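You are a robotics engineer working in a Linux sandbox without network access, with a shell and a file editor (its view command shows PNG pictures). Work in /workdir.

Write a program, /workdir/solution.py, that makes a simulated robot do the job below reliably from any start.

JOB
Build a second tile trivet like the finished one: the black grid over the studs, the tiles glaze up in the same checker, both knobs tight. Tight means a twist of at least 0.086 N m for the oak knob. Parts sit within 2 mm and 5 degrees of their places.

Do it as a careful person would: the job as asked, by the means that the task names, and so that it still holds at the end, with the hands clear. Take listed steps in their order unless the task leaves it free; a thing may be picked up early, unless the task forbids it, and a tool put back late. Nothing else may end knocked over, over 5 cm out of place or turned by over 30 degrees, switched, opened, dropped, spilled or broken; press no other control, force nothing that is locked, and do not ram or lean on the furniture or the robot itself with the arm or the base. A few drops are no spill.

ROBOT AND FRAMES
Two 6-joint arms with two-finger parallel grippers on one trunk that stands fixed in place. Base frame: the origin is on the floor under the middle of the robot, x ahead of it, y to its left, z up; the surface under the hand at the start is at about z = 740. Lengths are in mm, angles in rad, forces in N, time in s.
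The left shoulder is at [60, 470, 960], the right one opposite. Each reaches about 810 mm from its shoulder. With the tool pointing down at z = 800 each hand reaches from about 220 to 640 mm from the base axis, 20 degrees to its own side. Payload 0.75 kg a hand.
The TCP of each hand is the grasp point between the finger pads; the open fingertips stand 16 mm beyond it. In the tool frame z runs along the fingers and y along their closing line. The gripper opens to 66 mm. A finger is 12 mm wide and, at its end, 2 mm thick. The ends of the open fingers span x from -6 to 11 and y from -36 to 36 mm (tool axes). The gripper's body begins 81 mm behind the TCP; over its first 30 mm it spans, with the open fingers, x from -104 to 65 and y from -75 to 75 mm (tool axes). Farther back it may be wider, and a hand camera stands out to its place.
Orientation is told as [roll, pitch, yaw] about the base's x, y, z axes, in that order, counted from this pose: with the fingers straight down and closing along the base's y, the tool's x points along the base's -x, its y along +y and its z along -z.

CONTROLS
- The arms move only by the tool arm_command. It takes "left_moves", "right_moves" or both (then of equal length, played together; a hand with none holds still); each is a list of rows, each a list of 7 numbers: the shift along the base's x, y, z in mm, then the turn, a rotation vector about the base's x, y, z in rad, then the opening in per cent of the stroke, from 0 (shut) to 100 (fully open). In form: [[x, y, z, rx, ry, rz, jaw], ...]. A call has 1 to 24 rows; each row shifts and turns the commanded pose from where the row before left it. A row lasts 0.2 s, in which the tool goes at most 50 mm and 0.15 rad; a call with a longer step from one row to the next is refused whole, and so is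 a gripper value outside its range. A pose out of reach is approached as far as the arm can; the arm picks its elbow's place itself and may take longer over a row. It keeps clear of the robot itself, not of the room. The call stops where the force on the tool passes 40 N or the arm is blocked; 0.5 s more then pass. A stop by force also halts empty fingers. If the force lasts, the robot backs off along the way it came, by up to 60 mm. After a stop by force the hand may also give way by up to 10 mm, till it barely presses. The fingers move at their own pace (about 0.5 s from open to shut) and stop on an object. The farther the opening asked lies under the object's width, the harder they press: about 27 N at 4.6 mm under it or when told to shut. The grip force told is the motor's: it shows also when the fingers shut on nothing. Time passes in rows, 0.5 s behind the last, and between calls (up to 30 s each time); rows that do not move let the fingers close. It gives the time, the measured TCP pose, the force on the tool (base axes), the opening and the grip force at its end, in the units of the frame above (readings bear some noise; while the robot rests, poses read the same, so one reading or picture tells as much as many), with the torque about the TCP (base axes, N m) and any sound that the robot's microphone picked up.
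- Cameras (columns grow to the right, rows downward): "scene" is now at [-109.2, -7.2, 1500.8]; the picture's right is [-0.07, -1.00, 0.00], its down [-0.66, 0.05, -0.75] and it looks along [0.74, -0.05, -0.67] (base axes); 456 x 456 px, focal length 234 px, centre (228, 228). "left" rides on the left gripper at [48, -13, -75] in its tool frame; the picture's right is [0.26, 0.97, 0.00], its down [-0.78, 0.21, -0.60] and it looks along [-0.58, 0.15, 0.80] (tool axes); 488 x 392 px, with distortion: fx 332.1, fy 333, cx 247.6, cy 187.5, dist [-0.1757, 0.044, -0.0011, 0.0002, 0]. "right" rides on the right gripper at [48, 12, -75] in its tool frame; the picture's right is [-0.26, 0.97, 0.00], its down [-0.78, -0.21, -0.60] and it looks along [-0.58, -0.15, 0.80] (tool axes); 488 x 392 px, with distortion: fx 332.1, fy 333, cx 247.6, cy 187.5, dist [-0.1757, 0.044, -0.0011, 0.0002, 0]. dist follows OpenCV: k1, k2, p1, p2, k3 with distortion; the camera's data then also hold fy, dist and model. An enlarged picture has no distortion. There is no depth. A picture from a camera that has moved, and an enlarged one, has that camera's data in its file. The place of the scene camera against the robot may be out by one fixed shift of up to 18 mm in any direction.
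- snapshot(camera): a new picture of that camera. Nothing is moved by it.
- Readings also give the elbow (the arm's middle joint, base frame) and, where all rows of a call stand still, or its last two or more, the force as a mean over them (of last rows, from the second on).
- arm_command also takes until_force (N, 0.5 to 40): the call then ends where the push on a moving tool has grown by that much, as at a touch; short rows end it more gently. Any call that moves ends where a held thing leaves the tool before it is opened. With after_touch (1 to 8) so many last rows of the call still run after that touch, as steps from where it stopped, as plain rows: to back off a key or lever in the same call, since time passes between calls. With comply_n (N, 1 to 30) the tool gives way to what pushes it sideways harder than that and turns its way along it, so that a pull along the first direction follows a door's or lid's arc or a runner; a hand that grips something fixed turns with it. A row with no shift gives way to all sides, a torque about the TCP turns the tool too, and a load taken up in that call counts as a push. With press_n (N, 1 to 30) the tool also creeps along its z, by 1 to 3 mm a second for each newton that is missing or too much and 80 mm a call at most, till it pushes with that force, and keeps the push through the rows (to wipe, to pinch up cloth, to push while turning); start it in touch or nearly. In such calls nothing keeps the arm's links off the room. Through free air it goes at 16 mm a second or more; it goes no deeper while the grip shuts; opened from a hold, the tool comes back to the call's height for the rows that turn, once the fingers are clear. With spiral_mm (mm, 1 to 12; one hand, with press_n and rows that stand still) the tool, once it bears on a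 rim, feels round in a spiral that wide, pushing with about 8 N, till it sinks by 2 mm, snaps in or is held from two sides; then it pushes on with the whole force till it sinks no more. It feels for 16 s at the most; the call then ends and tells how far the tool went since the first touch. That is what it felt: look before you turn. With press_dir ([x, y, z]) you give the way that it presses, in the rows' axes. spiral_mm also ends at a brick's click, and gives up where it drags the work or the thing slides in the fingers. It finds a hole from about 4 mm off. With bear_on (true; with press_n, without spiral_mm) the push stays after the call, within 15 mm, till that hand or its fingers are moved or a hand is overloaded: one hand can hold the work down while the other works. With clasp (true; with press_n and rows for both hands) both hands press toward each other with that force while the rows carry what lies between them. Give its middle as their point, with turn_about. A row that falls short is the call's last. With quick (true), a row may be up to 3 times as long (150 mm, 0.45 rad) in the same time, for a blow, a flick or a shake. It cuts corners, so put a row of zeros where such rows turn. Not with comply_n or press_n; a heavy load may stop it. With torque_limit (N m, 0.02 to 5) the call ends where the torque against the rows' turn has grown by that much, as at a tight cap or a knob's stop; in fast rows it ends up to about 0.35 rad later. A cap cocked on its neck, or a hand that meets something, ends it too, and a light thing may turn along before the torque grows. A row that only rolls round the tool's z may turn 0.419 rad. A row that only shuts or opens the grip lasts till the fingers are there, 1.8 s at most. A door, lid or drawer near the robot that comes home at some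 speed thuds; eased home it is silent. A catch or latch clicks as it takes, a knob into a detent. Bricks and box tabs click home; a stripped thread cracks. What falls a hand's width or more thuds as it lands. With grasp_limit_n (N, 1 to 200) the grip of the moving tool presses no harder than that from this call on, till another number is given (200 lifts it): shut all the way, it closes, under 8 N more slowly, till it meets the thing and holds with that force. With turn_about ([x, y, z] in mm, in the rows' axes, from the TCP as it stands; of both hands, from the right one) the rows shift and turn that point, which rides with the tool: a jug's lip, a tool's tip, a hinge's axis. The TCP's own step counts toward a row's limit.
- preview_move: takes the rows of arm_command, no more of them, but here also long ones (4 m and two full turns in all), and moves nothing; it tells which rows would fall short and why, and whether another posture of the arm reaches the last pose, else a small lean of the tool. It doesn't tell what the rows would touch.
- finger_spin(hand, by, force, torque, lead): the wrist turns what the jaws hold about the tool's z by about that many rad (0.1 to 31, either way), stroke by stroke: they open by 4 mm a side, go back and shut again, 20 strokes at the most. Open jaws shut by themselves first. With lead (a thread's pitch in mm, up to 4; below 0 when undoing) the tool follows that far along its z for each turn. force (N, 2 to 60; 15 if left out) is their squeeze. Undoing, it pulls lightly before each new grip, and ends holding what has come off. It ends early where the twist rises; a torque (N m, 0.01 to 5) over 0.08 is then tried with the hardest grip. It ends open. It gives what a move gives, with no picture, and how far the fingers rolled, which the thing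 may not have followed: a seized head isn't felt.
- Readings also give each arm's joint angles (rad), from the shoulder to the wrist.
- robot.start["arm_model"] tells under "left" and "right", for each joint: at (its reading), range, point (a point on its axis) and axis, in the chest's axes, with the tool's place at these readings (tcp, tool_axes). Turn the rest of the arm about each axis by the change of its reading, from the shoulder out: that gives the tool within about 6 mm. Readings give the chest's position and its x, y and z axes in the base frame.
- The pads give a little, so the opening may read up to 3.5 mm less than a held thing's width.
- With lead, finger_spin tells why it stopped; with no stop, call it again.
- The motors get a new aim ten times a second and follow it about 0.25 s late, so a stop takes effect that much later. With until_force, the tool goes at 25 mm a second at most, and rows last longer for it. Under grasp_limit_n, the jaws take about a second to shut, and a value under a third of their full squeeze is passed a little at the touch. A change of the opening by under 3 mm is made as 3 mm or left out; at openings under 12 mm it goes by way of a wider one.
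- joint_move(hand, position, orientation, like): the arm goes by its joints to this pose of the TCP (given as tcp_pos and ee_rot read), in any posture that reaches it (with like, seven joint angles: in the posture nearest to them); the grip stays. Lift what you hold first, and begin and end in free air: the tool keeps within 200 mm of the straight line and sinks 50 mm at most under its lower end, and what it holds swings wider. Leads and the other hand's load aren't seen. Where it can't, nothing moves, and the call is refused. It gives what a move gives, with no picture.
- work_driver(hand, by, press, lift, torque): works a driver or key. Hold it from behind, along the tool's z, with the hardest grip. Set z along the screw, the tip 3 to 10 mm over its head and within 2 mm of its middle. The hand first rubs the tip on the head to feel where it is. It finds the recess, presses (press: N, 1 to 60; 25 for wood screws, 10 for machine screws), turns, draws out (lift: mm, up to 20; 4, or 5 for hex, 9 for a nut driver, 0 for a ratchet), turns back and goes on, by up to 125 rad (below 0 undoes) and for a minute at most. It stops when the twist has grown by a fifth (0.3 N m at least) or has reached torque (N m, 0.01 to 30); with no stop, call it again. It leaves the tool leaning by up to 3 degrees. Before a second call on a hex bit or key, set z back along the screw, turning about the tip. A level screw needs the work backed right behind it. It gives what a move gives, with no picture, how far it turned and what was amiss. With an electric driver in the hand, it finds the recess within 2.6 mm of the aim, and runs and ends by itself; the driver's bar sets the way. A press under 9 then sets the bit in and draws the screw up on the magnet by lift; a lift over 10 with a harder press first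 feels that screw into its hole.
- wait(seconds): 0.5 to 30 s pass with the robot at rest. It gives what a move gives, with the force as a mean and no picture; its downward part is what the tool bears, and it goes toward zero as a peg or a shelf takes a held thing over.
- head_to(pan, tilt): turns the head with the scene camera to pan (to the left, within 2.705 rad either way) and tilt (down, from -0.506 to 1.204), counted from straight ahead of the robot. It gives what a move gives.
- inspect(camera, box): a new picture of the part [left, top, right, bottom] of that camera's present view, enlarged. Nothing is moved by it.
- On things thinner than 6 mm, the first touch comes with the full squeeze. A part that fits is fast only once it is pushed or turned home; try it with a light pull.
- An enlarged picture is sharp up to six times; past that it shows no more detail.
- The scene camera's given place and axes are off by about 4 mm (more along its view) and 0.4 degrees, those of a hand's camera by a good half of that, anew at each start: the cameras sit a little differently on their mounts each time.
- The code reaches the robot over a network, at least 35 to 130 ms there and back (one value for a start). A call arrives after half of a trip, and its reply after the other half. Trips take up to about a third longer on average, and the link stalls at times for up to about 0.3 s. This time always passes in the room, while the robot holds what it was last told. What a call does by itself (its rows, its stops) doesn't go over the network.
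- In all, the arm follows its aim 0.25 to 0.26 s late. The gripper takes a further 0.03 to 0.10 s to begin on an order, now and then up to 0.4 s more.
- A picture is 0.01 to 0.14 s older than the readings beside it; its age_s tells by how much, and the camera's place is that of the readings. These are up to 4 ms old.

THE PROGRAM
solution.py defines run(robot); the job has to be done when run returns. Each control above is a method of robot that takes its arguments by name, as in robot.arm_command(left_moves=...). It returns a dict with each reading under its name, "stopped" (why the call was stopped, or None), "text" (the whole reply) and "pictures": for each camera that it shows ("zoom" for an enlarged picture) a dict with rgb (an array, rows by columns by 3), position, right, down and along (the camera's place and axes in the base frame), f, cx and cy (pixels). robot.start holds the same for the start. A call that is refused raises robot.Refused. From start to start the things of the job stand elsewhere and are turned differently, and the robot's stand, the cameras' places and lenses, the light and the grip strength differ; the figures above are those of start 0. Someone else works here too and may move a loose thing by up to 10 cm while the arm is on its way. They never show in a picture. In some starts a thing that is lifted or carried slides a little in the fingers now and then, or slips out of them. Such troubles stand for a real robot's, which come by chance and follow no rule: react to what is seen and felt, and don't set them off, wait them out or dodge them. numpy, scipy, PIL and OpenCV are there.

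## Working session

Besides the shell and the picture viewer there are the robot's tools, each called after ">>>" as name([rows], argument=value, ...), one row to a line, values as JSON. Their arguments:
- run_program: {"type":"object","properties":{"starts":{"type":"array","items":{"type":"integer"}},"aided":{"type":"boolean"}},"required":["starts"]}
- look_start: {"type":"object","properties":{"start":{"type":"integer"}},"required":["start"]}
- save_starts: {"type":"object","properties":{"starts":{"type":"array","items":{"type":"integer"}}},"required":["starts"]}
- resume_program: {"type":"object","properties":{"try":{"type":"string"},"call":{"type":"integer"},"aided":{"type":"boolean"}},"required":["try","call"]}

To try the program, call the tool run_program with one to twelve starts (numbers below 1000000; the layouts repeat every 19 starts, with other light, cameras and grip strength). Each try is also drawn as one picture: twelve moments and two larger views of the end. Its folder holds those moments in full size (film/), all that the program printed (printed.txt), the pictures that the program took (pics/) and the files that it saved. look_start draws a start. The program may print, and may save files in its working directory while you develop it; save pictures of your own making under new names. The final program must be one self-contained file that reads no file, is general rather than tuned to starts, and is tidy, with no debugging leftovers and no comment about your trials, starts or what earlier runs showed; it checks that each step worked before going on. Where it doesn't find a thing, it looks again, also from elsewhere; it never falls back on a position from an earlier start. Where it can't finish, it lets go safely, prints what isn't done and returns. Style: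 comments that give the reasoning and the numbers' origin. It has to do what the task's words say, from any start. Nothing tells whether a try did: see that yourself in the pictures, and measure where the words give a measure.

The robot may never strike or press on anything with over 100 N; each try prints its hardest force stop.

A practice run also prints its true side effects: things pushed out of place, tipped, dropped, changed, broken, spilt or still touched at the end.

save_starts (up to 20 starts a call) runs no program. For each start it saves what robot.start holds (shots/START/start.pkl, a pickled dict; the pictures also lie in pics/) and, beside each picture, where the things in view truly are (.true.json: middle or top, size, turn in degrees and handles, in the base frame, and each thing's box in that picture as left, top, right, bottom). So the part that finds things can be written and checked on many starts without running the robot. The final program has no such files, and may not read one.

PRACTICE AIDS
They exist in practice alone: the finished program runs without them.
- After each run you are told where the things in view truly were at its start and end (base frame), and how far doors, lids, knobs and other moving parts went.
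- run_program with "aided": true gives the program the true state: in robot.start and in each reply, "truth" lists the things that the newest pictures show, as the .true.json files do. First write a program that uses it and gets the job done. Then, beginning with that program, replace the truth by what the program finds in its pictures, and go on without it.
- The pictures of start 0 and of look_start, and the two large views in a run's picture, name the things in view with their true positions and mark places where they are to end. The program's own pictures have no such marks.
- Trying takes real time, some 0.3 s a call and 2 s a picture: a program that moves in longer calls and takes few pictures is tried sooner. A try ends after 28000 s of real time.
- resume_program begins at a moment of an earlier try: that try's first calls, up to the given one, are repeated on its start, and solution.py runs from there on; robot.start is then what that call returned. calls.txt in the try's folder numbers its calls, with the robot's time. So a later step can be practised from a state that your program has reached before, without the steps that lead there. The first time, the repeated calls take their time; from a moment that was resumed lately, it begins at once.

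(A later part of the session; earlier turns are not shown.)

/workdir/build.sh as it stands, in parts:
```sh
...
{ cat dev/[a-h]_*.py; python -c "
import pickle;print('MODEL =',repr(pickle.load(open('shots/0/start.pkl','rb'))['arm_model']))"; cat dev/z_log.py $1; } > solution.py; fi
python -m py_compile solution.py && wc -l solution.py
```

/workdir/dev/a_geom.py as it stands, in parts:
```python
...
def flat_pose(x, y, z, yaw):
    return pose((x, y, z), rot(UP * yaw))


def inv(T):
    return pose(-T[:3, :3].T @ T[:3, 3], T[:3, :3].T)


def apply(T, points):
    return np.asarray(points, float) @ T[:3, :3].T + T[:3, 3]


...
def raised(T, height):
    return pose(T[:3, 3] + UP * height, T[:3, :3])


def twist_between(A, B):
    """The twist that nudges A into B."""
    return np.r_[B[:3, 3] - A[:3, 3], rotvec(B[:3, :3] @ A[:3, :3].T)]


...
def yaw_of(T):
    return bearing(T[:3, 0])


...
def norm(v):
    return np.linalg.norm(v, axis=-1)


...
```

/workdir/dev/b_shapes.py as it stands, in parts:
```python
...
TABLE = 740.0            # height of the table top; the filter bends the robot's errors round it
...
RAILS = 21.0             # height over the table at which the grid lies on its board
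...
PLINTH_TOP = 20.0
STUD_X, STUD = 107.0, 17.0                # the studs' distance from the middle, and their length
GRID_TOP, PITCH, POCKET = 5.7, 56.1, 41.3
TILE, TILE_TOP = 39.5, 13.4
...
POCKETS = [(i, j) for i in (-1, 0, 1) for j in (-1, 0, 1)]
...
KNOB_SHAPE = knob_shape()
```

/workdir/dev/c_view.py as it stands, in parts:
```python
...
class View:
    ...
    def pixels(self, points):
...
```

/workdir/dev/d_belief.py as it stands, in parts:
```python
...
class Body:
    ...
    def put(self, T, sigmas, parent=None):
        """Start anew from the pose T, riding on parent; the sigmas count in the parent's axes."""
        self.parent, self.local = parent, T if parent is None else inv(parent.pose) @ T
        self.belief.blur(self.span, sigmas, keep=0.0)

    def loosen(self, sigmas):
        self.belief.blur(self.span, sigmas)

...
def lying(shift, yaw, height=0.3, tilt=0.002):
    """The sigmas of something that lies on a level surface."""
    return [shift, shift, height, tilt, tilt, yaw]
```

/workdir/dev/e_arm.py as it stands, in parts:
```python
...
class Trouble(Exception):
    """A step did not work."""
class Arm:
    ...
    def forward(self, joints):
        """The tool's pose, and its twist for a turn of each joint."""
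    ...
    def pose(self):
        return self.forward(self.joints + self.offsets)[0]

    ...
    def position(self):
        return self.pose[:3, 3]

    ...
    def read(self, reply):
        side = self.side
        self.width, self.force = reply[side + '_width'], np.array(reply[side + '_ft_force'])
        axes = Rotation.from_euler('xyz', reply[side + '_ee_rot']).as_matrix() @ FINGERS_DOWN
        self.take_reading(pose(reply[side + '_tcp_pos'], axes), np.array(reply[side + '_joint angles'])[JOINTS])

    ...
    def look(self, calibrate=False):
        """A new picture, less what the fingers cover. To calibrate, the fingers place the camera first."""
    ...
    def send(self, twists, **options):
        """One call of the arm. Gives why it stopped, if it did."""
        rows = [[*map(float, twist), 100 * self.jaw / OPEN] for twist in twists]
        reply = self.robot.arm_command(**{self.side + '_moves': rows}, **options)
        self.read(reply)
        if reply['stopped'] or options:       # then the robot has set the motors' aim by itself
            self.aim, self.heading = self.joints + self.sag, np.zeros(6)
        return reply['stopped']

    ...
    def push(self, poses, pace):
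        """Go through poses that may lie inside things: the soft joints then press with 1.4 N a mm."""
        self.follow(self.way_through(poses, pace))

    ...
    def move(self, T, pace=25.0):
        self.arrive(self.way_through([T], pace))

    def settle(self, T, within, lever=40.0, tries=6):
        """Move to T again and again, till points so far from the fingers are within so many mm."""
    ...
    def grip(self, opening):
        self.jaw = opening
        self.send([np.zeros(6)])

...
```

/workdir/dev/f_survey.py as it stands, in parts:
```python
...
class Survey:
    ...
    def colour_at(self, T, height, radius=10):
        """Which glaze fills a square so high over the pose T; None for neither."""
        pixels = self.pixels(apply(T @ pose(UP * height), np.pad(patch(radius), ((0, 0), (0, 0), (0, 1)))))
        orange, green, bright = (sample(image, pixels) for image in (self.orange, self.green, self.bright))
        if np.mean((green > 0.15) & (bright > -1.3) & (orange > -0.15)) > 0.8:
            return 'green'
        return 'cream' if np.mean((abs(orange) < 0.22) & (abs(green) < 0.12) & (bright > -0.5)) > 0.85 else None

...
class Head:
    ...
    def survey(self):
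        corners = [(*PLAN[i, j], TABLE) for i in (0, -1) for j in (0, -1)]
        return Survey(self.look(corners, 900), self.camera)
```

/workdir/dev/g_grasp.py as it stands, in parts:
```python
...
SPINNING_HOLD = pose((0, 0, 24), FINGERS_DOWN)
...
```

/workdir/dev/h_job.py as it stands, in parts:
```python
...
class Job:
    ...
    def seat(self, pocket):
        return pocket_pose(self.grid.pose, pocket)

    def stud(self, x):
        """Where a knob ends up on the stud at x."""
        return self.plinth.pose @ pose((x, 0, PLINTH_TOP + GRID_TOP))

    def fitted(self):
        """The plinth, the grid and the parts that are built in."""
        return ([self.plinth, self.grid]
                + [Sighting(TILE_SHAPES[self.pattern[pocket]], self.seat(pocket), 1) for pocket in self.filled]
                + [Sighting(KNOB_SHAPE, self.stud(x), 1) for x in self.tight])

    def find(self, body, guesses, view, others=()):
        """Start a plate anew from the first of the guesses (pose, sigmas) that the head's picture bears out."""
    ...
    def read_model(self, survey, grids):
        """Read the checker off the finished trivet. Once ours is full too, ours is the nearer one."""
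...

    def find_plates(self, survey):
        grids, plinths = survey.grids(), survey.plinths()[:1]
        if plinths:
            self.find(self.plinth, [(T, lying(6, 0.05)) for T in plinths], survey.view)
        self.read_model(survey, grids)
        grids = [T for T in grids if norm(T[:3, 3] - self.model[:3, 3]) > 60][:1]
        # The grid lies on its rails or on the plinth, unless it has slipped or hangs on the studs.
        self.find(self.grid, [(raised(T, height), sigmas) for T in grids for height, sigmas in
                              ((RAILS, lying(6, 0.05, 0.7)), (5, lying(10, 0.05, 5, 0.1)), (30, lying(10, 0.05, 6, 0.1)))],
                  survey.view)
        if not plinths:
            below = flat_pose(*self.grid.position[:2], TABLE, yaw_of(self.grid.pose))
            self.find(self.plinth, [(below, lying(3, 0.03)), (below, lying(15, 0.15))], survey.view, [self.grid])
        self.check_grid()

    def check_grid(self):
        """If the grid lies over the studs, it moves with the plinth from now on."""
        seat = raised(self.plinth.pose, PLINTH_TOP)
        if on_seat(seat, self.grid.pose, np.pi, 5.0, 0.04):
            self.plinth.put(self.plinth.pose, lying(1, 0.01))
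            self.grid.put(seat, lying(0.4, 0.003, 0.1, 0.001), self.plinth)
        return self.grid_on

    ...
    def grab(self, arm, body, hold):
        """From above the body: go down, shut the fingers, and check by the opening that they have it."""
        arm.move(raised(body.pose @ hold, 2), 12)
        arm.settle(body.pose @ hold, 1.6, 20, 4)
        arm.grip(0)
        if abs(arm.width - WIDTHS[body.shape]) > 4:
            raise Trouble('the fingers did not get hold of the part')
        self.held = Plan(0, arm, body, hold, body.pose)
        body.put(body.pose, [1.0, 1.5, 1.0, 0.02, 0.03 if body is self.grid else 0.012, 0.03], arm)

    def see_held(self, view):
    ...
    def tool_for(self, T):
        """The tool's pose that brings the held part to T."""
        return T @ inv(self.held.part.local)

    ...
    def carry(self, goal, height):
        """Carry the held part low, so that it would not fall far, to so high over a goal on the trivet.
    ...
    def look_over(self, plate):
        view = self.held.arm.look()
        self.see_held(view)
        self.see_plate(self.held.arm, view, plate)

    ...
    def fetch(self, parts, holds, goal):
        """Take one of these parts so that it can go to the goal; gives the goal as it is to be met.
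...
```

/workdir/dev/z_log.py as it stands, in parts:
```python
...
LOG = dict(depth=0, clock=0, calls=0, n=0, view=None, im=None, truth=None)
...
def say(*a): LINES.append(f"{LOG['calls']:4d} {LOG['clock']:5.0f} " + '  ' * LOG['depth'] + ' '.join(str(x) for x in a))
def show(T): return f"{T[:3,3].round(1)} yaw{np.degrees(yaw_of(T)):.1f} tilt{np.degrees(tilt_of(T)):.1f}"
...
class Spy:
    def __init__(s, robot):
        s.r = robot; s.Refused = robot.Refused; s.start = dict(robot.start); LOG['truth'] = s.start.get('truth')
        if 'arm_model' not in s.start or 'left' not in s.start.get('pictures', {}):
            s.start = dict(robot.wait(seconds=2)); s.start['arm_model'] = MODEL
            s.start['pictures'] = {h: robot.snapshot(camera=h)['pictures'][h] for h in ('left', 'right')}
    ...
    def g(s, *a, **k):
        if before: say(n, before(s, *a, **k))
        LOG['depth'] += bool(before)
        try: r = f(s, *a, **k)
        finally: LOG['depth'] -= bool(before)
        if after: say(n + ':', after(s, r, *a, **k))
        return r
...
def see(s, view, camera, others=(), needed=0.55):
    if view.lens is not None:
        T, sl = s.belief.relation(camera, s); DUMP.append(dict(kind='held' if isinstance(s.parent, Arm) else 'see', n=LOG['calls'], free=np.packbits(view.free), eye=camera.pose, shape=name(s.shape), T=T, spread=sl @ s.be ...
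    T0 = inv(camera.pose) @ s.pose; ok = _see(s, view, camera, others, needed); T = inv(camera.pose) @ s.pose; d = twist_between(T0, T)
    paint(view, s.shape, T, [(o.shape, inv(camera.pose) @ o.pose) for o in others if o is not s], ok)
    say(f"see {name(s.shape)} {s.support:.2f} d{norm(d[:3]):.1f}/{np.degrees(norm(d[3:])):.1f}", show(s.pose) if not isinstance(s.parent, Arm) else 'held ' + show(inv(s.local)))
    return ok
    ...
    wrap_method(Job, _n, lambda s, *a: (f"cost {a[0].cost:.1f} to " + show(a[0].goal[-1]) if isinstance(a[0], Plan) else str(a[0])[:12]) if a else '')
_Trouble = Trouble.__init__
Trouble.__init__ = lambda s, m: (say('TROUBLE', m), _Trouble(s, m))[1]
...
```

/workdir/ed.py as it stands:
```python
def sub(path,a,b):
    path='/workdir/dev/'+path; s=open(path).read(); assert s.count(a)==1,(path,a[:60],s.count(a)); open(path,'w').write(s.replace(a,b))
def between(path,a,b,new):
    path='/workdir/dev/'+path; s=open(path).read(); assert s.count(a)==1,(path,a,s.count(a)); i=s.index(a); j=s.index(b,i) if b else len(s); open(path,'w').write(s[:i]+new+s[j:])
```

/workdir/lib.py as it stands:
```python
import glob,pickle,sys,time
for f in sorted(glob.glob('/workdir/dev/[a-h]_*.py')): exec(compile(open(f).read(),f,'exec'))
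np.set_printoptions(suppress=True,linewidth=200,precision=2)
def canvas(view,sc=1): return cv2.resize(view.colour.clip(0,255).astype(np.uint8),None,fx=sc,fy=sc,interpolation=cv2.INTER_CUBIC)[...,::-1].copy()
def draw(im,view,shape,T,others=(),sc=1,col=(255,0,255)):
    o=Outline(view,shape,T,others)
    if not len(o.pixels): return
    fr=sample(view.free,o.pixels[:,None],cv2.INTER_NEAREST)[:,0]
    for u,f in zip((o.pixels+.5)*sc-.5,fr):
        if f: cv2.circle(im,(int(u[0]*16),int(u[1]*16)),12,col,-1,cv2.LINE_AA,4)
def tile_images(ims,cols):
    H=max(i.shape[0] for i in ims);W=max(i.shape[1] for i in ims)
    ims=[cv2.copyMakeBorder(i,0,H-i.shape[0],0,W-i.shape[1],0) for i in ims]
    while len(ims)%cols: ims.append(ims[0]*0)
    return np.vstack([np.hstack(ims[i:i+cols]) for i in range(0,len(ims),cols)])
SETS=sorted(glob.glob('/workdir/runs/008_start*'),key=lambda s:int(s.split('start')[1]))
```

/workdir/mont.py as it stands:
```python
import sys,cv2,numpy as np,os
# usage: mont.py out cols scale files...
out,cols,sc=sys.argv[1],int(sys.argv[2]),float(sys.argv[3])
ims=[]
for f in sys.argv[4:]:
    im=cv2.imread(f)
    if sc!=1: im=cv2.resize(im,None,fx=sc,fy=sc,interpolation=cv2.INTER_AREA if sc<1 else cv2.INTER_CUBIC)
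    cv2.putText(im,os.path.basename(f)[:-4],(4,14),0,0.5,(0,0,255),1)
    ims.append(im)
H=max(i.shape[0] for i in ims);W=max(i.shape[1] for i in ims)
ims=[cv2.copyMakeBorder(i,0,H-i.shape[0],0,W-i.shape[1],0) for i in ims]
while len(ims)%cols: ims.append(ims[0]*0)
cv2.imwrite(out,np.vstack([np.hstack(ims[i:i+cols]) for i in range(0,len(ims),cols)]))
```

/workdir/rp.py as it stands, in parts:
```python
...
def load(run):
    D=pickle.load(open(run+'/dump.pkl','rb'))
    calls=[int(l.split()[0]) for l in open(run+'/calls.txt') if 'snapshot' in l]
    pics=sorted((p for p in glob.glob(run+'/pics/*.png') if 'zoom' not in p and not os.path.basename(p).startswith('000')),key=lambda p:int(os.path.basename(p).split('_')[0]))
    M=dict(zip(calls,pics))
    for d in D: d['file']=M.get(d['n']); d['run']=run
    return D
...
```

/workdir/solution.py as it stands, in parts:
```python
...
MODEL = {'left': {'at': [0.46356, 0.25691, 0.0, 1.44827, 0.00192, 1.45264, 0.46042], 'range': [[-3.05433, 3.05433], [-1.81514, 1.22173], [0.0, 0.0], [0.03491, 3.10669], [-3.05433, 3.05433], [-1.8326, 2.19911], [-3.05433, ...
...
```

View /workdir/runs/015_start5/film.png

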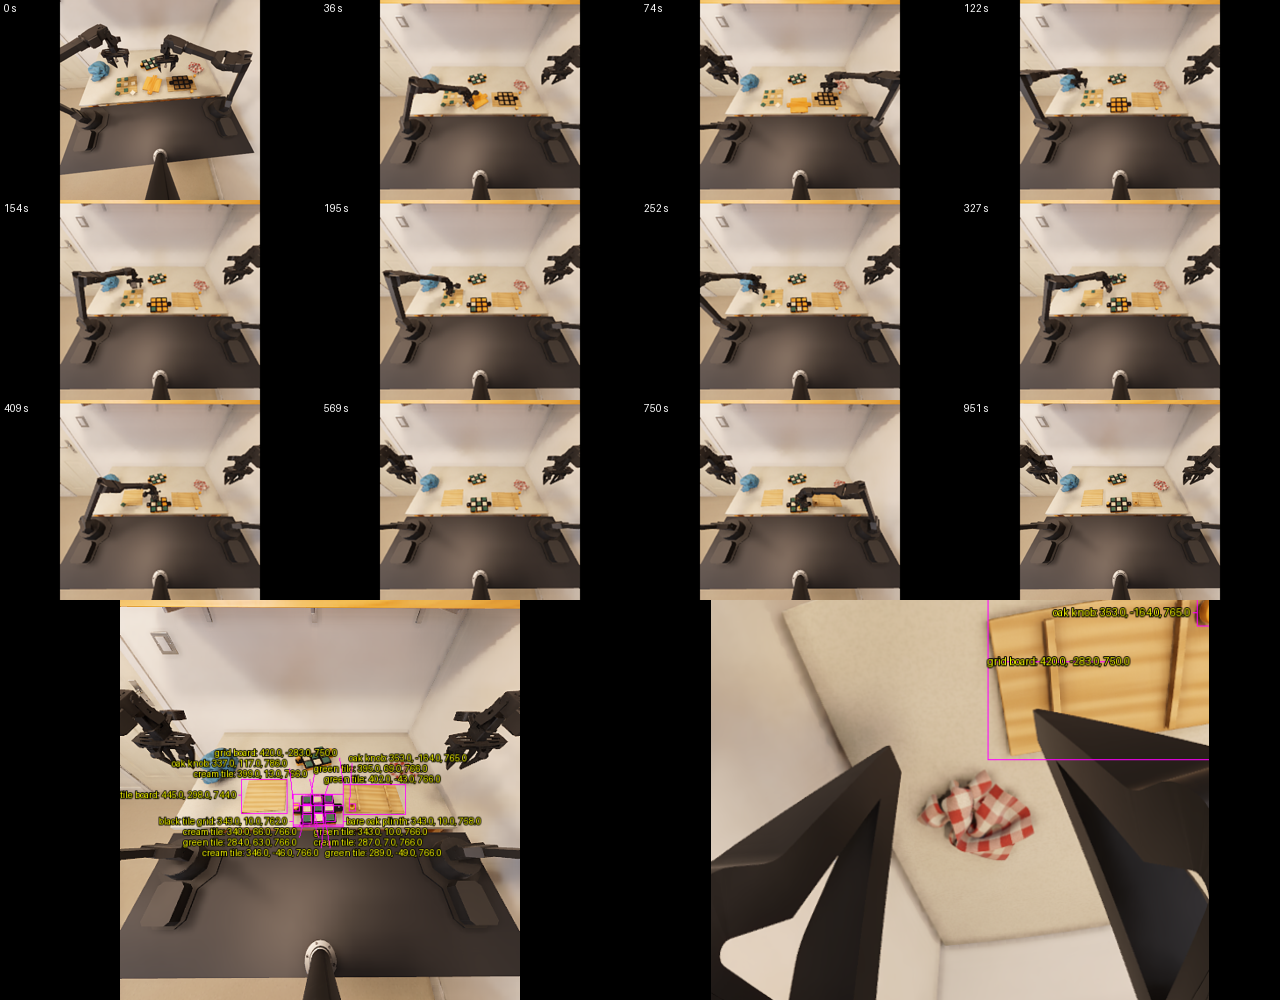

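```bash
cd /workdir; sed -n '/screw_knob/,$p' runs/015_start5/log.txt | cut -c1-420 | head -75
```

```text
 285   505 screw_knob -107.0
 288   513   travel: right miss[-1.5  0.3 -1.2] [0.2 0.2 0.3] F[-9.  0.  2.]
 289   513   stance knob 1.00 off[-0.5  3.3  1.3] [ 496.5 -449.8  739. ] yaw0.0 tilt0.0
 291   515   see knob 0.85 d0.4/0.1 [ 496.2 -449.7  739.3] yaw-0.1 tilt0.0
 291   515   grab right knob tilt0 q[0.04 0.57 1.7  0.02 0.9  0.06]
 293   518     settle: True miss[0.7 0.4 2.3] [0.  0.  0.1] F[ 2.  0. 12.]
 294   519     grip: 0 -> 27.0
 297   527   travel: right miss[ 0.3  1.  -2. ] [-0.  -0.3  0.1] F[-6. -8.  2.]
 298   527   see knob 0.32 d0.0/0.0 held [ 1.3  3.7 26. ] yaw-179.6 tilt179.7
 298   527   TROUBLE the part is not to be seen between the fingers
 301   534 travel: right miss[-1.6 -1.6 -0.8] [-0.1  0.3 -0.4] F[12.  0. -4.]
 301   534 set_down [[   1.     
 302   536   settle: True miss[0.4 1.6 3. ] [-0.   0.1  0.1] F[3. 0. 4.]
 303   538   push: miss[0.  1.1 2.3] [-0.  -0.1  0.3] F[0. 2. 7.]
 303   538   release at [ 496.3 -448.6  739.6] yaw0.2 tilt0.1
 304   539     grip: 44 -> 43.8
 305   540 take_stock 
 315   543   see grid 0.73 d8.0/1.4 [340.7   8.4 767. ] yaw93.2 tilt0.7
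 315   543   see plinth 1.00 d4.6/0.1 [345.    8.7 740.1] yaw93.1 tilt0.0
 315   543 take_stock: edge 252.0 on False filled 9 loose k[ 496 -449  738]0.95 k[ 297 -366  738]0.94
 315   543 lay_grid 
 317   560   travel: left miss[-1.8  0.7 -2.3] [ 0.1  0.4 -0.5] F[-8. 12.  1.]
 318   560   see grid 0.86 d8.7/0.7 [344.    8.4 761.8] yaw93.1 tilt0.1
 320   562   see grid 0.85 d1.1/0.1 [344.3   8.6 761.4] yaw93.0 tilt0.1
 320   562   grab left grid tilt0 q[0.97 0.79 1.25 0.01 1.15 1.09]
 323   566     >> arm_command stopped in row 3 (left hand): the force on the tool passed its limit at 49 N (the readings are from after the stop); the commanded pose is now the measured one left joints allow a turn about the tool's z of: [4.014, -1.92] | stops so far: 1, the hardest at 49 N | stopped in row 3 (left hand): the force on the tool passed its limit at 49 N (the readings are from after the stop); the comma
 323   566     TROUBLE the left arm stopped: stopped in row 3 (left hand): the force on the tool passed its limit at 49 N (the readings are from after the stop); the commanded pose is now the measured one
 323   566 take_stock 
 333   569   see grid 0.70 d4.0/1.0 [344.3   7.9 761.5] yaw93.0 tilt0.0
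 333   569   see plinth 1.00 d1.3/0.1 [345.5   8.  740.1] yaw93.0 tilt0.1
 333   569 take_stock: edge 254.0 on True filled 9 loose k[ 496 -448  739]0.93 k[ 297 -365  738]0.92
 333   569 screw_knob -107.0
 334   578   travel: right miss[ 0.9  1.  -1.3] [-0.   0.2  0.2] F[-7.  1.  1.]
 335   578   stance knob 0.90 off[ 1.1  2.4 -0. ] [ 497.2 -446.   739.1] yaw-0.1 tilt0.0
 337   580   see knob 0.80 d0.3/3.2 [ 497.3 -445.8  739.1] yaw-3.2 tilt0.0
 337   580   grab right knob tilt-0 q[0.05 0.57 1.69 0.01 0.91 0.09]
 339   582     settle: True miss[ 1.3 -0.5  2.4] [ 0.2 -0.1  0.6] F[ 2. -0. 10.]
 340   584     grip: 0 -> 27.0
 343   592   travel: right miss[ 1.  -0.3  1.2] [ 0.2 -0.3 -0.4] F[-8. -8. -0.]
 344   592   see knob 0.38 d0.0/0.0 held [ 1.5  3.4 26. ] yaw-179.7 tilt179.4
 344   592   TROUBLE the part is not to be seen between the fingers
 347   600 travel: right miss[-0.9  0.3 -3.5] [-0.   0.5 -0.3] F[12.  0. -4.]
 347   600 set_down [[   1.     
 349   602   settle: True miss[ 0.7 -0.4 -0. ] [-0.  -0.1 -0.1] F[-9. -1.  2.]
 350   603   push: miss[ 0.7 -0.2  2.1] [-0.  -0.1  0.1] F[-1. -2.  9.]
 350   603   release at [ 498.1 -445.9  739.2] yaw-3.1 tilt0.1
 351   604     grip: 44 -> 43.8
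 352   606 take_stock 
 362   609   see grid 0.71 d4.0/1.0 [344.3   7.9 761.5] yaw93.0 tilt0.0
 362   609   see plinth 1.00 d1.3/0.1 [345.5   8.  740.1] yaw93.0 tilt0.1
 362   609 take_stock: edge 254.0 on True filled 9 loose k[ 297 -365  738]0.92 k[ 498 -445  738]0.87
 362   609 screw_knob -107.0
 363   618   travel: right miss[-1.6 -0.4 -0.2] [ 0.1  0.1 -0.1] F[-9. -0.  1.]
 364   618   stance knob 0.99 off[0.7 2.5 0.1] [ 498.7 -442.9  738.4] yaw-0.0 tilt0.0
 366   620   see knob 0.82 d1.1/0.8 [ 498.2 -442.7  739.2] yaw-0.8 tilt0.0
 366   620   grab right knob tilt0 q[0.06 0.58 1.69 0.02 0.9  0.09]
 367   622     settle: True miss[0.2 0.3 2.2] [-0.   0.3  0. ] F[-2.  1.  9.]
 368   623     grip: 0 -> 27.2
 371   631   travel: right miss[-0.5 -0.5  0.7] [-0.1 -0.  -0.1] F[-7. -8.  0.]
 372   631   see knob 0.66 d1.8/0.8 held [ 1.   0.2 26. ] yaw-179.9 tilt179.2
 372   631   see grid 0.74 d0.9/0.1 [345.4   7.6 760.1] yaw93.0 tilt0.1
 374   633   see knob 0.59 d0.2/0.3 held [ 0.8  0.1 26.1] yaw-179.9 tilt179.0
 374   633   see grid 0.69 d0.6/0.1 [345.2   7.6 760.1] yaw93.0 tilt0.1
 376   635   settle: True miss[-0.  -0.4 -0.4] [-0.1  0.1  0. ] F[ -8. -10.   3.]
 377   636   push: miss[0.4 0.9 2.8] [ 0.3 -0.2 -0.1] F[ 2.  1. 10.]
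 378   646   >> arm_command stopped in row 2 (right hand): it sank and bears again, or is held from two sides; the commanded pose is now the measured one right joints allow a turn about the tool's z of: [4.189, -1.745] | the right tool went since the first touch: [-2.9, 12.6, -16.9] | stops so far: 1, the hardest at 49 N | stopped in row 2 (right hand): it sank and bears again, or is held from two sides; the commande
 379   711   >> finger_spin the grip shut on nothing stops so far: 1, the hardest at 49 N | fingers rolled: 4.887 | strokes: 4 | stopped: the grip shut on nothing
 379   711   release at [351.8 -90.3 756. ] yaw-111.5 tilt1.6
 380   712     grip: 50 -> 49.5
 381   714 screw_knob 107.0
 383   729   travel: right miss[ 0.1 -0.7  1.2] [ 0.4 -1.4  0.1] F[ 8.  3. -2.]
 384   729   stance knob 0.95 off[ 0.5  0.4 -0.7] [ 297.8 -364.9  737.2] yaw-0.0 tilt0.0
 386   735   see knob 0.78 d1.8/0.1 [ 297.2 -363.8  738.3] yaw-30.2 tilt0.0
 386   735   grab right knob tilt-10 q[0.29 0.22 2.33 0.21 0.72 0.7 ]
 387   736     settle: True miss[-0.5 -0.6  0.1] [-0.2 -0.1  0.2] F[ 1. -1.  4.]
```

```bash
cd /workdir; sed -n '/ 387   736/,$p' runs/015_start5/log.txt | cut -c1-300 | head -50; R=runs/015_start5; python mont.py v/a.jpg 3 1 $R/d0289.jpg $R/d0291.jpg $R/d0298.jpg $R/d0344.jpg $R/d0372.jpg $R/d0374.jpg
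```

```text
 387   736     settle: True miss[-0.5 -0.6  0.1] [-0.2 -0.1  0.2] F[ 1. -1.  4.]
 388   738     grip: 0 -> 28.2
 391   748   travel: right miss[-5.7 -3.2 -3.9] [-1.1  0.6  0.5] F[ -7. -11.   0.]
 392   748   see knob 0.92 d2.0/0.4 held [ 5.1  0.  28.9] yaw-179.8 tilt170.3
 392   748   see grid 0.75 d1.7/0.3 [343.8   7.3 760. ] yaw93.0 tilt0.1
 392   748   set_down [[  0.54   0
 395   752     settle: True miss[-0.7 -0.4 -1.6] [-0.3 -0.   0.2] F[ 0.  2. -5.]
 396   753     push: miss[-0.1  0.6  2.8] [ 0.1 -0.2 -0.2] F[-1. -1.  4.]
 396   753     release at [287.6   5.  774.2] yaw-57.2 tilt0.4
 397   754       grip: 44 -> 43.2
 402   768   travel: left miss[-0.7 -0.4 -0.9] [-0.   0.2 -0.2] F[-6. 13.  0.]
 403   768   stance knob 0.77 off[1.7 3.7 1.7] [288.8   7.5 773.3] yaw0.0 tilt0.0
 405   770   see knob 0.58 d0.4/0.1 [288.8   7.2 773.3] yaw-0.1 tilt0.0
 405   770   grab left knob tilt0 q[1.1  0.73 1.27 0.01 1.19 1.16]
 406   772     settle: True miss[0.4 0.3 1.7] [0.2 0.  0.2] F[ 1. -0.  4.]
 407   773     grip: 0 -> 28.0
 410   781   travel: left miss[ 0.2  1.  -0. ] [ 0.  -0.2  0.2] F[  9. -11.  -5.]
 411   781   see knob 0.59 d1.5/0.6 held [ 1.2  0.  23.5] yaw179.8 tilt179.5
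 411   781   see grid 0.94 d4.1/0.1 [344.6   9.4 760.1] yaw93.0 tilt0.1
 413   782   see knob 0.61 d0.2/0.0 held [ 1.4  0.1 23.4] yaw179.8 tilt179.5
 413   782   see grid 0.81 d0.5/0.1 [344.6   9.6 760.1] yaw93.0 tilt0.1
 416   786   settle: True miss[ 0.  -0.1 -0.5] [-0.   0.1 -0.3] F[-2.  2.  4.]
 417   787   push: miss[-0.3  0.   1.1] [ 0.2 -0.1 -0.4] F[-2.  3.  7.]
 418   794   >> arm_command stopped in row 2 (left hand): it sank and bears again, or is held from two sides; the commanded pose is now the measured one left joints allow a turn about the tool's z of: [2.443, -3.491] | the left tool went since the first touch: [0.3, -1.3, -5.8] | stops so far: 1, th
 419   856   >> finger_spin None stops so far: 1, the hardest at 49 N | fingers rolled: 8.971 | strokes: 7
 420   918   >> finger_spin None stops so far: 1, the hardest at 49 N | fingers rolled: 0.716 | strokes: 3
 421   944   >> finger_spin the twist at the wrist rose to the torque asked for stops so far: 1, the hardest at 49 N | fingers rolled: 2.374 | strokes: 3 | stopped: the twist at the wrist rose to the torque asked for
 421   944   release at [340.8 119.6 759. ] yaw172.9 tilt2.7
 422   945     grip: 50 -> 49.2
 423   946 take_stock 
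 433   950   see grid 0.68 d4.3/0.8 [343.9   9.5 761.5] yaw92.8 tilt0.0
 433   950   see plinth 1.00 d2.1/0.1 [346.    9.6 740.1] yaw92.8 tilt0.1
 433   950 take_stock: edge 254.0 on True filled 9 loose k[ 358 -163  775]1.00
 433   950 cpu 83
```

View /workdir/v/a.jpg

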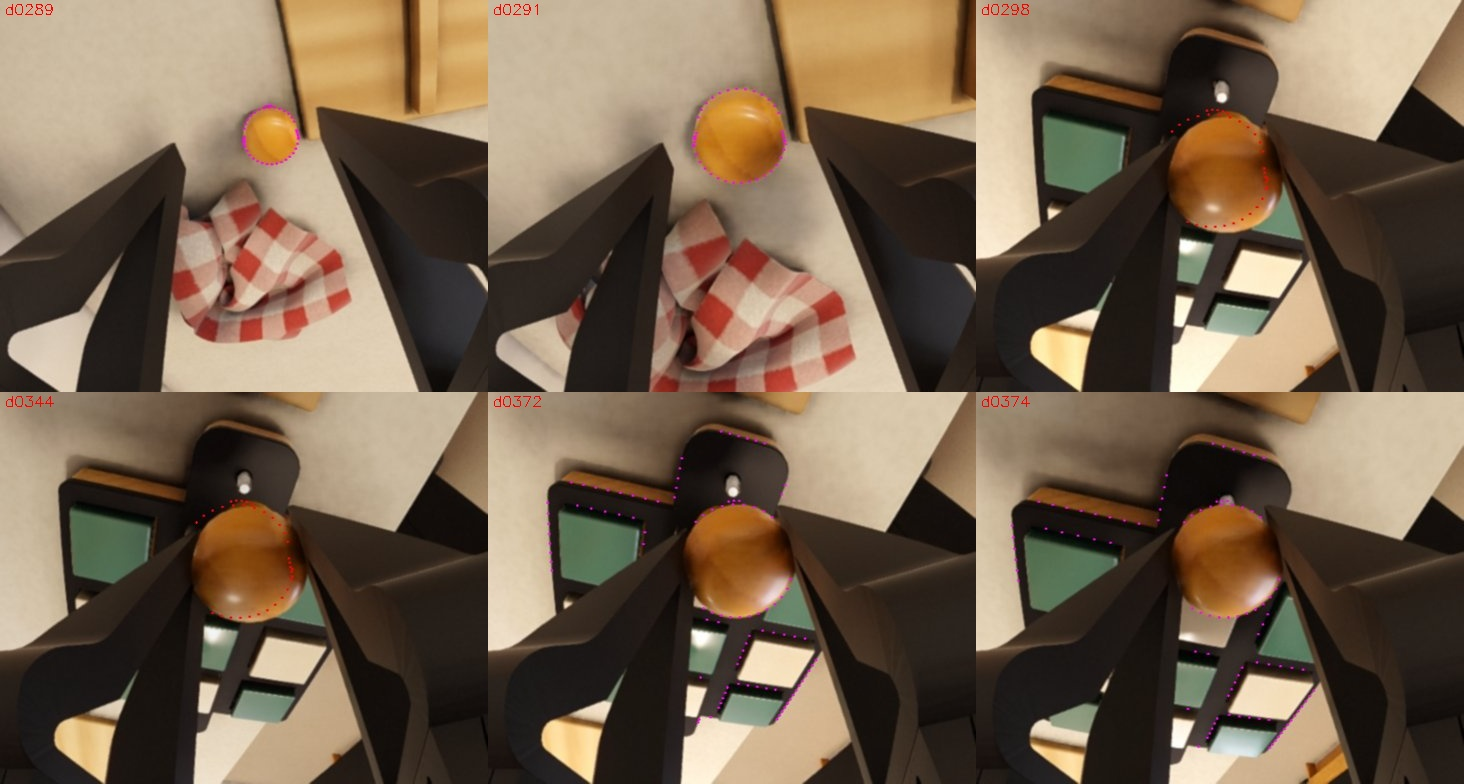

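```bash
cd /workdir; cat > t11.py <<'E'
from lib import *
L=pickle.load(open('runs/008_start56/log.pkl','rb')); ims=[]
for e in L:
    if e['tag']=='knob': ims.append(cv2.resize(e['pic']['rgb'][60:260,150:380,::-1],None,fx=2.5,fy=2.5,interpolation=cv2.INTER_CUBIC))
print(len(ims)); cv2.imwrite('v/a.png',tile_images(ims,2))
E
python t11.py; python - <<'E'
import json,glob
f=sorted(glob.glob('/workdir/shots/18/pics/*scene*true.json')+glob.glob('/workdir/shots/18/*true.json'))
print(f); d=json.load(open(f[0])); 
for t in (d if isinstance(d,list) else d.get('things',d)):
    if 'knob' in str(t)[:60] or 'plinth' in str(t)[:60]: print(t)
E
```

```text
2
['/workdir/shots/18/pics/000_scene.true.json']
{'name': 'bare oak plinth', 'centre': [393.0, 19.0, 758.0], 'size': [250.0, 172.0, 37.0], 'yaw': -86.0, 'tilt': 0, 'foot_top_z': [740.0, 777.0], 'box': [181, 188, 239, 227]}
{'name': 'oak knob', 'centre': [278.0, -497.0, 756.0], 'size': [30.0, 30.0, 33.0], 'yaw': -13.0, 'tilt': 169, 'foot_top_z': [736.0, 776.0], 'box': [330, 214, 338, 222]}
{'name': 'oak knob', 'centre': [442.0, -433.0, 765.0], 'size': [30.0, 30.0, 33.0], 'yaw': -93.0, 'tilt': 0, 'foot_top_z': [749.0, 782.0], 'box': [305, 183, 313, 191]}
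```

View /workdir/v/a.png

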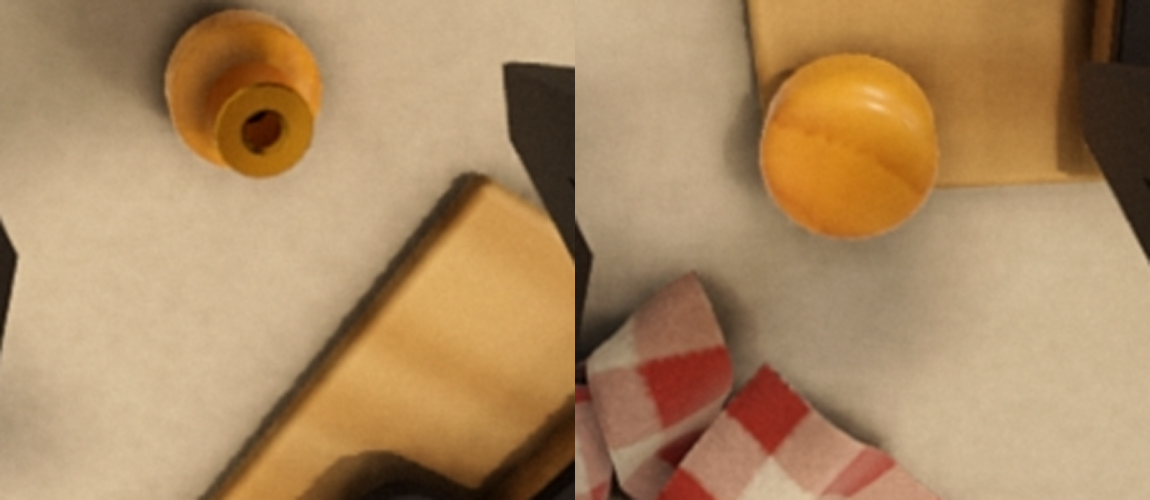

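```bash
cd /workdir; cat build.sh; python - <<'E'
from ed import *
between('h_job.py',"    def find_plates(self, survey):","    def check_grid","""    def find_plates(self, survey):
        if self.grid_on:
            self.plinth.loosen(lying(3, 0.03, 0, 0))
            if self.grid.see(survey.view, self.head.camera, self.fitted()):
                return
        grids, plinths = survey.grids(), survey.plinths()[:1]
        if plinths:
            self.find(self.plinth, [(T, lying(6, 0.05)) for T in plinths], survey.view)
        self.read_model(survey, grids)
        grids = [T for T in grids if norm(T[:3, 3] - self.model[:3, 3]) > 60][:1]
        # The grid lies on its rails or on the plinth, unless it has slipped or hangs on the studs.
        self.find(self.grid, [(raised(T, height), sigmas) for T in grids for height, sigmas in
                              ((RAILS, lying(6, 0.05, 0.7)), (5, lying(10, 0.05, 5, 0.1)), (30, lying(10, 0.05, 6, 0.1)))],
                  survey.view, self.fitted()[2:])
        if not plinths:
            below = flat_pose(*self.grid.position[:2], TABLE, yaw_of(self.grid.pose))
            self.find(self.plinth, [(below, lying(3, 0.03)), (below, lying(15, 0.15))], survey.view, [self.grid])
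        self.check_grid()

""")
sub('h_job.py',"""        body.put(body.pose, [1.0, 1.5, 1.0, 0.02, 0.03 if body is self.grid else 0.012, 0.03], arm)
""","""        # The fingers centre and square what they grip; only a miss along their pads stays.
        miss = (inv(body.pose @ hold) @ arm.pose)[:3, 3] * (1, 0, 1)
        body.put(arm.pose @ inv(hold @ pose(miss)), [1.0, 0.4, 1.0, 0.015, 0.03 if body is self.grid else 0.012, 0.015], arm)
""")
sub('z_log.py',"""            s.start = dict(robot.wait(seconds=2)); s.start['arm_model'] = MODEL""","""            s.start = dict(robot.wait(seconds=2)); s.start['arm_model'] = MODEL; LOG['resumed'] = True""")
sub('z_log.py',"""_Trouble = Trouble.__init__""","""_fp = Job.find_plates
def fp(s, survey):
    if LOG.pop('resumed', 0):
        P = survey.plinths()[:1]; G = [g for g in survey.grids() if g[0, 3] < 560 and abs(g[1, 3]) < 190]
        if G and (not P or norm(G[0][:2, 3] - P[0][:2, 3]) < 25):
            s.read_model(survey, survey.grids()); s.plinth.put(G[0], lying(6, .05)); s.grid.put(raised(G[0], PLINTH_TOP), lying(.4, .003, .1, .001), s.plinth)
            s.filled = {p for p in POCKETS if survey.colour_at(s.seat(p), TILE_TOP, 6)}
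    _fp(s, survey)
Job.find_plates = fp
def truth(*names):
    say('TRUE', ' | '.join(f"{t['name'][-6:]} {t['centre']} y{t['yaw']} t{t['tilt']}" + str({k: v for k, v in t.items() if k not in ('name', 'centre', 'yaw', 'tilt', 'size', 'box', 'foot_top_z')} or '') for t in LOG['truth'] or [] if any(n in t['name'] for n in names)))
_Trouble = Trouble.__init__""")
sub('e_arm.py',"""        self.width, self.force = reply[side + '_width'], np.array(reply[side + '_ft_force'])
""","""        self.width, self.force = reply[side + '_width'], np.array(reply[side + '_ft_force'])
        self.moment = np.array(reply[side + '_moment'])
""")
sub('e_arm.py',"if reply['stopped'] or options:","if reply['stopped'] or 'press_n' in options:")
E
cat > dev/x_knob.py <<'E'

class Done(BaseException): pass
def roll(arm, angle, step, **opt):
    n = int(np.ceil(abs(angle) / step)); q = np.r_[0, 0, 0, 0, 0, angle / n]
    rows = [twist_between(arm.forward(arm.aim)[0], arm.forward(arm.aim + q)[0])] * n
    arm.aim = arm.aim + n * q; j = arm.joints[5]
    st = arm.send(rows, **opt)
    say(f"roll {angle:.2f} went {arm.joints[5]-j:.3f} lag {arm.aim[5]-arm.joints[5]:.4f} M{arm.moment} F{arm.force.round(0)} w{arm.width} at{arm.position.round(1)}", st and st[:60])
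    return st
def peek(job, arm):
    job.robot.inspect(camera='scene', box=list(job.box)); truth('knob', 'plinth')
def screw_knob(self, x):
    parts = [part for part in self.loose if part.shape is KNOB_SHAPE][:2]
    goal = self.carry(self.fetch(parts, [SPINNING_HOLD], self.stud(x)), 45)
    arm, local = self.held.arm, inv(self.plinth.pose) @ goal
    u = self.head.wide.pixels(apply(inv(self.head.camera.pose), goal[:3, 3])).astype(int); self.box = [int(v) for v in (u[0] - 20, u[1] - 25, u[0] + 20, u[1] + 15)]
    tip = STUD - GRID_TOP
    arm.move(self.tool_for(raised(goal, tip + 8)), 12)
    self.look_over(self.grid); truth('knob', 'plinth')
    arm.settle(self.tool_for(raised(self.plinth.pose @ local, tip + 3)), 0.6, 0)
    say('est', show(self.piece.pose), show(self.stud(x))); arm.look(); peek(self, arm)
    for h in (tip - 2, tip - 6, tip - 9):
        arm.push([self.tool_for(raised(self.plinth.pose @ local, h))], 2); say('est', show(self.piece.pose)); peek(self, arm)
    for k in range(16):
        a = min(3.4, arm.usable[5, 1] - arm.joints[5])
        st = roll(arm, a, 0.145, torque_limit=0.1); peek(self, arm)
        if st: break
        arm.grip(38); roll(arm, -3.4, 0.145)
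        arm.grip(0)
    for k in range(14):
        roll(arm, 0.04, 0.02)
    peek(self, arm)
    raise Done
Job.screw_knob = screw_knob
_run0 = _run
def _run(robot):
    try: _run0(robot)
    except Done: pass
E
./build.sh dev/x_knob.py; sed -n '283,287p' runs/015_start5/calls.txt
```

```text
#!/bin/bash
cd /workdir
if [ "$1" = final ]; then cat dev/[a-h]_*.py > solution.py; else
{ cat dev/[a-h]_*.py; python -c "
import pickle;print('MODEL =',repr(pickle.load(open('shots/0/start.pkl','rb'))['arm_model']))"; cat dev/z_log.py $1; } > solution.py; fi
python -m py_compile solution.py && wc -l solution.py
1727 solution.py
283 503.3 s arm_command
284 505.1 s arm_command
285 505.2 s snapshot
286 506.6 s arm_command
287 509.2 s joint_move
```

>>> resume_program(try="015_start5", call=285, aided=true)

```text
start 5: the program ran to its end; ended at 505 s after 0 calls; force stops 0; side effects: none; picture: runs/016_start5/film.png
truly, at the start (base frame, mm): bare oak plinth middle [428.0, 23.0, 758.0], turned 162.0 degrees; black tile grid middle [418.0, -280.0, 764.0], turned -90.0 degrees; green tile middle [341.0, 372.0, 756.0], turned -30.0 degrees; cream tile middle [337.0, 222.0, 755.0], turned -130.0 degrees; green tile middle [372.0, 292.0, 756.0], turned -83.0 degrees; cream tile middle [451.0, 224.0, 756.0], turned -82.0 degrees; green tile middle [440.0, 371.0, 756.0], turned -87.0 degrees; cream tile middle [445.0, 298.0, 756.0], turned -89.0 degrees; green tile middle [519.0, 303.0, 756.0], turned -86.0 degrees; cream tile middle [569.0, 240.0, 753.0], turned -84.0 degrees; green tile middle [514.0, 377.0, 756.0], turned -84.0 degrees; oak knob middle [296.0, -363.0, 756.0], turned -77.0 degrees; oak knob middle [495.0, -450.0, 756.0], turned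 55.0 degrees; grid board middle [418.0, -280.0, 750.0], turned -90.0 degrees; tile board middle [445.0, 298.0, 744.0], turned -86.0 degrees
truly, at the end (base frame, mm): bare oak plinth middle [343.0, 9.0, 758.0], turned 93.0 degrees; black tile grid middle [343.0, 9.0, 762.0], turned 93.0 degrees; green tile middle [403.0, -45.0, 766.0], turned 3.0 degrees; cream tile middle [400.0, 12.0, 766.0], turned 3.0 degrees; green tile middle [343.0, 9.0, 766.0], turned -87.0 degrees; cream tile middle [339.0, 65.0, 766.0], turned -87.0 degrees; green tile middle [396.0, 69.0, 766.0], turned 93.0 degrees; cream tile middle [287.0, 6.0, 766.0], turned -177.0 degrees; green tile middle [291.0, -50.0, 766.0], turned 3.0 degrees; cream tile middle [347.0, -47.0, 766.0], turned -177.0 degrees; green tile middle [283.0, 62.0, 766.0], turned 93.0 degrees; oak knob middle [296.0, -363.0, 756.0], turned -77.0 degrees; oak knob middle [495.0, -450.0, 756.0], turned 55.0 degrees; grid board middle [418.0, -280.0, 750.0], turned -90.0 degrees; finished tile trivet middle [737.0, 32.0, 769.0], turned -70.0 degrees; tile board middle [445.0, 298.0, 744.0], turned -86.0 degrees
   0     0 EXC 726, in _run
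    try: _run0(robot)
         ~~~~~^^^^^^^
  File "solution.py", line 1589, in ru
   0     0 cpu 0
```

```bash
cd /workdir; cat runs/016_start5/log.txt
```

```text
   0     0 EXC 726, in _run
    try: _run0(robot)
         ~~~~~^^^^^^^
  File "solution.py", line 1589, in run
    job = Job(robot)
  File "solution.py", line 1089, in __init__
    self.arms = [Arm(robot, self.belief, side) for side in ('left', 'right')]
                 ~~~^^^^^^^^^^^^^^^^^^^^^^^^^^
  File "solution.py", line 590, in __init__
    self.mount = inv(self.reading) @ View(robot.start['pictures'][side]).told
                                          ~~~~~~~~~~~~~~~~~~~~~~~^^^^^^
KeyError: 'right'

   0     0 cpu 0
```

```bash
cd /workdir; python - <<'E'
from ed import *
sub('z_log.py',"if 'arm_model' not in s.start or 'left' not in s.start.get('pictures', {}):","if 'arm_model' not in s.start or s.start['clock'] > 0.5:")
E
./build.sh dev/x_knob.py
```

```text
1727 solution.py
```

>>> resume_program(try="015_start5", call=285, aided=true)

```text
start 5: the program ran to its end; ended at 722 s after 113 calls; force stops 0; side effects: trivet knob1 is still touched; picture: runs/017_start5/film.png
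truly, at the start (base frame, mm): bare oak plinth middle [428.0, 23.0, 758.0], turned 162.0 degrees; black tile grid middle [418.0, -280.0, 764.0], turned -90.0 degrees; green tile middle [341.0, 372.0, 756.0], turned -30.0 degrees; cream tile middle [337.0, 222.0, 755.0], turned -130.0 degrees; green tile middle [372.0, 292.0, 756.0], turned -83.0 degrees; cream tile middle [451.0, 224.0, 756.0], turned -82.0 degrees; green tile middle [440.0, 371.0, 756.0], turned -87.0 degrees; cream tile middle [445.0, 298.0, 756.0], turned -89.0 degrees; green tile middle [519.0, 303.0, 756.0], turned -86.0 degrees; cream tile middle [569.0, 240.0, 753.0], turned -84.0 degrees; green tile middle [514.0, 377.0, 756.0], turned -84.0 degrees; oak knob middle [296.0, -363.0, 756.0], turned -77.0 degrees; oak knob middle [495.0, -450.0, 756.0], turned 55.0 degrees; grid board middle [418.0, -280.0, 750.0], turned -90.0 degrees; tile board middle [445.0, 298.0, 744.0], turned -86.0 degrees
truly, at the end (base frame, mm): bare oak plinth middle [342.0, 2.0, 758.0], turned 92.0 degrees; black tile grid middle [343.0, 2.0, 762.0], turned 92.0 degrees; green tile middle [402.0, -51.0, 766.0], turned 2.0 degrees; cream tile middle [399.0, 5.0, 766.0], turned 2.0 degrees; green tile middle [342.0, 3.0, 766.0], turned -88.0 degrees; cream tile middle [340.0, 58.0, 766.0], turned -88.0 degrees; green tile middle [396.0, 61.0, 766.0], turned 92.0 degrees; cream tile middle [286.0, 0.0, 766.0], turned -178.0 degrees; green tile middle [289.0, -56.0, 766.0], turned 2.0 degrees; cream tile middle [346.0, -53.0, 766.0], turned -178.0 degrees; green tile middle [284.0, 56.0, 766.0], turned 92.0 degrees; oak knob middle [296.0, -363.0, 756.0], turned -77.0 degrees; oak knob middle [347.0, -105.0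, 781.0], turned -27.0 degrees; grid board middle [418.0, -280.0, 750.0], turned -90.0 degrees; tile board middle [445.0, 298.0, 744.0], turned -86.0 degrees; finished tile trivet middle [737.0, 32.0, 769.0], turned -70.0 degrees
 110   722 cpu 7
```

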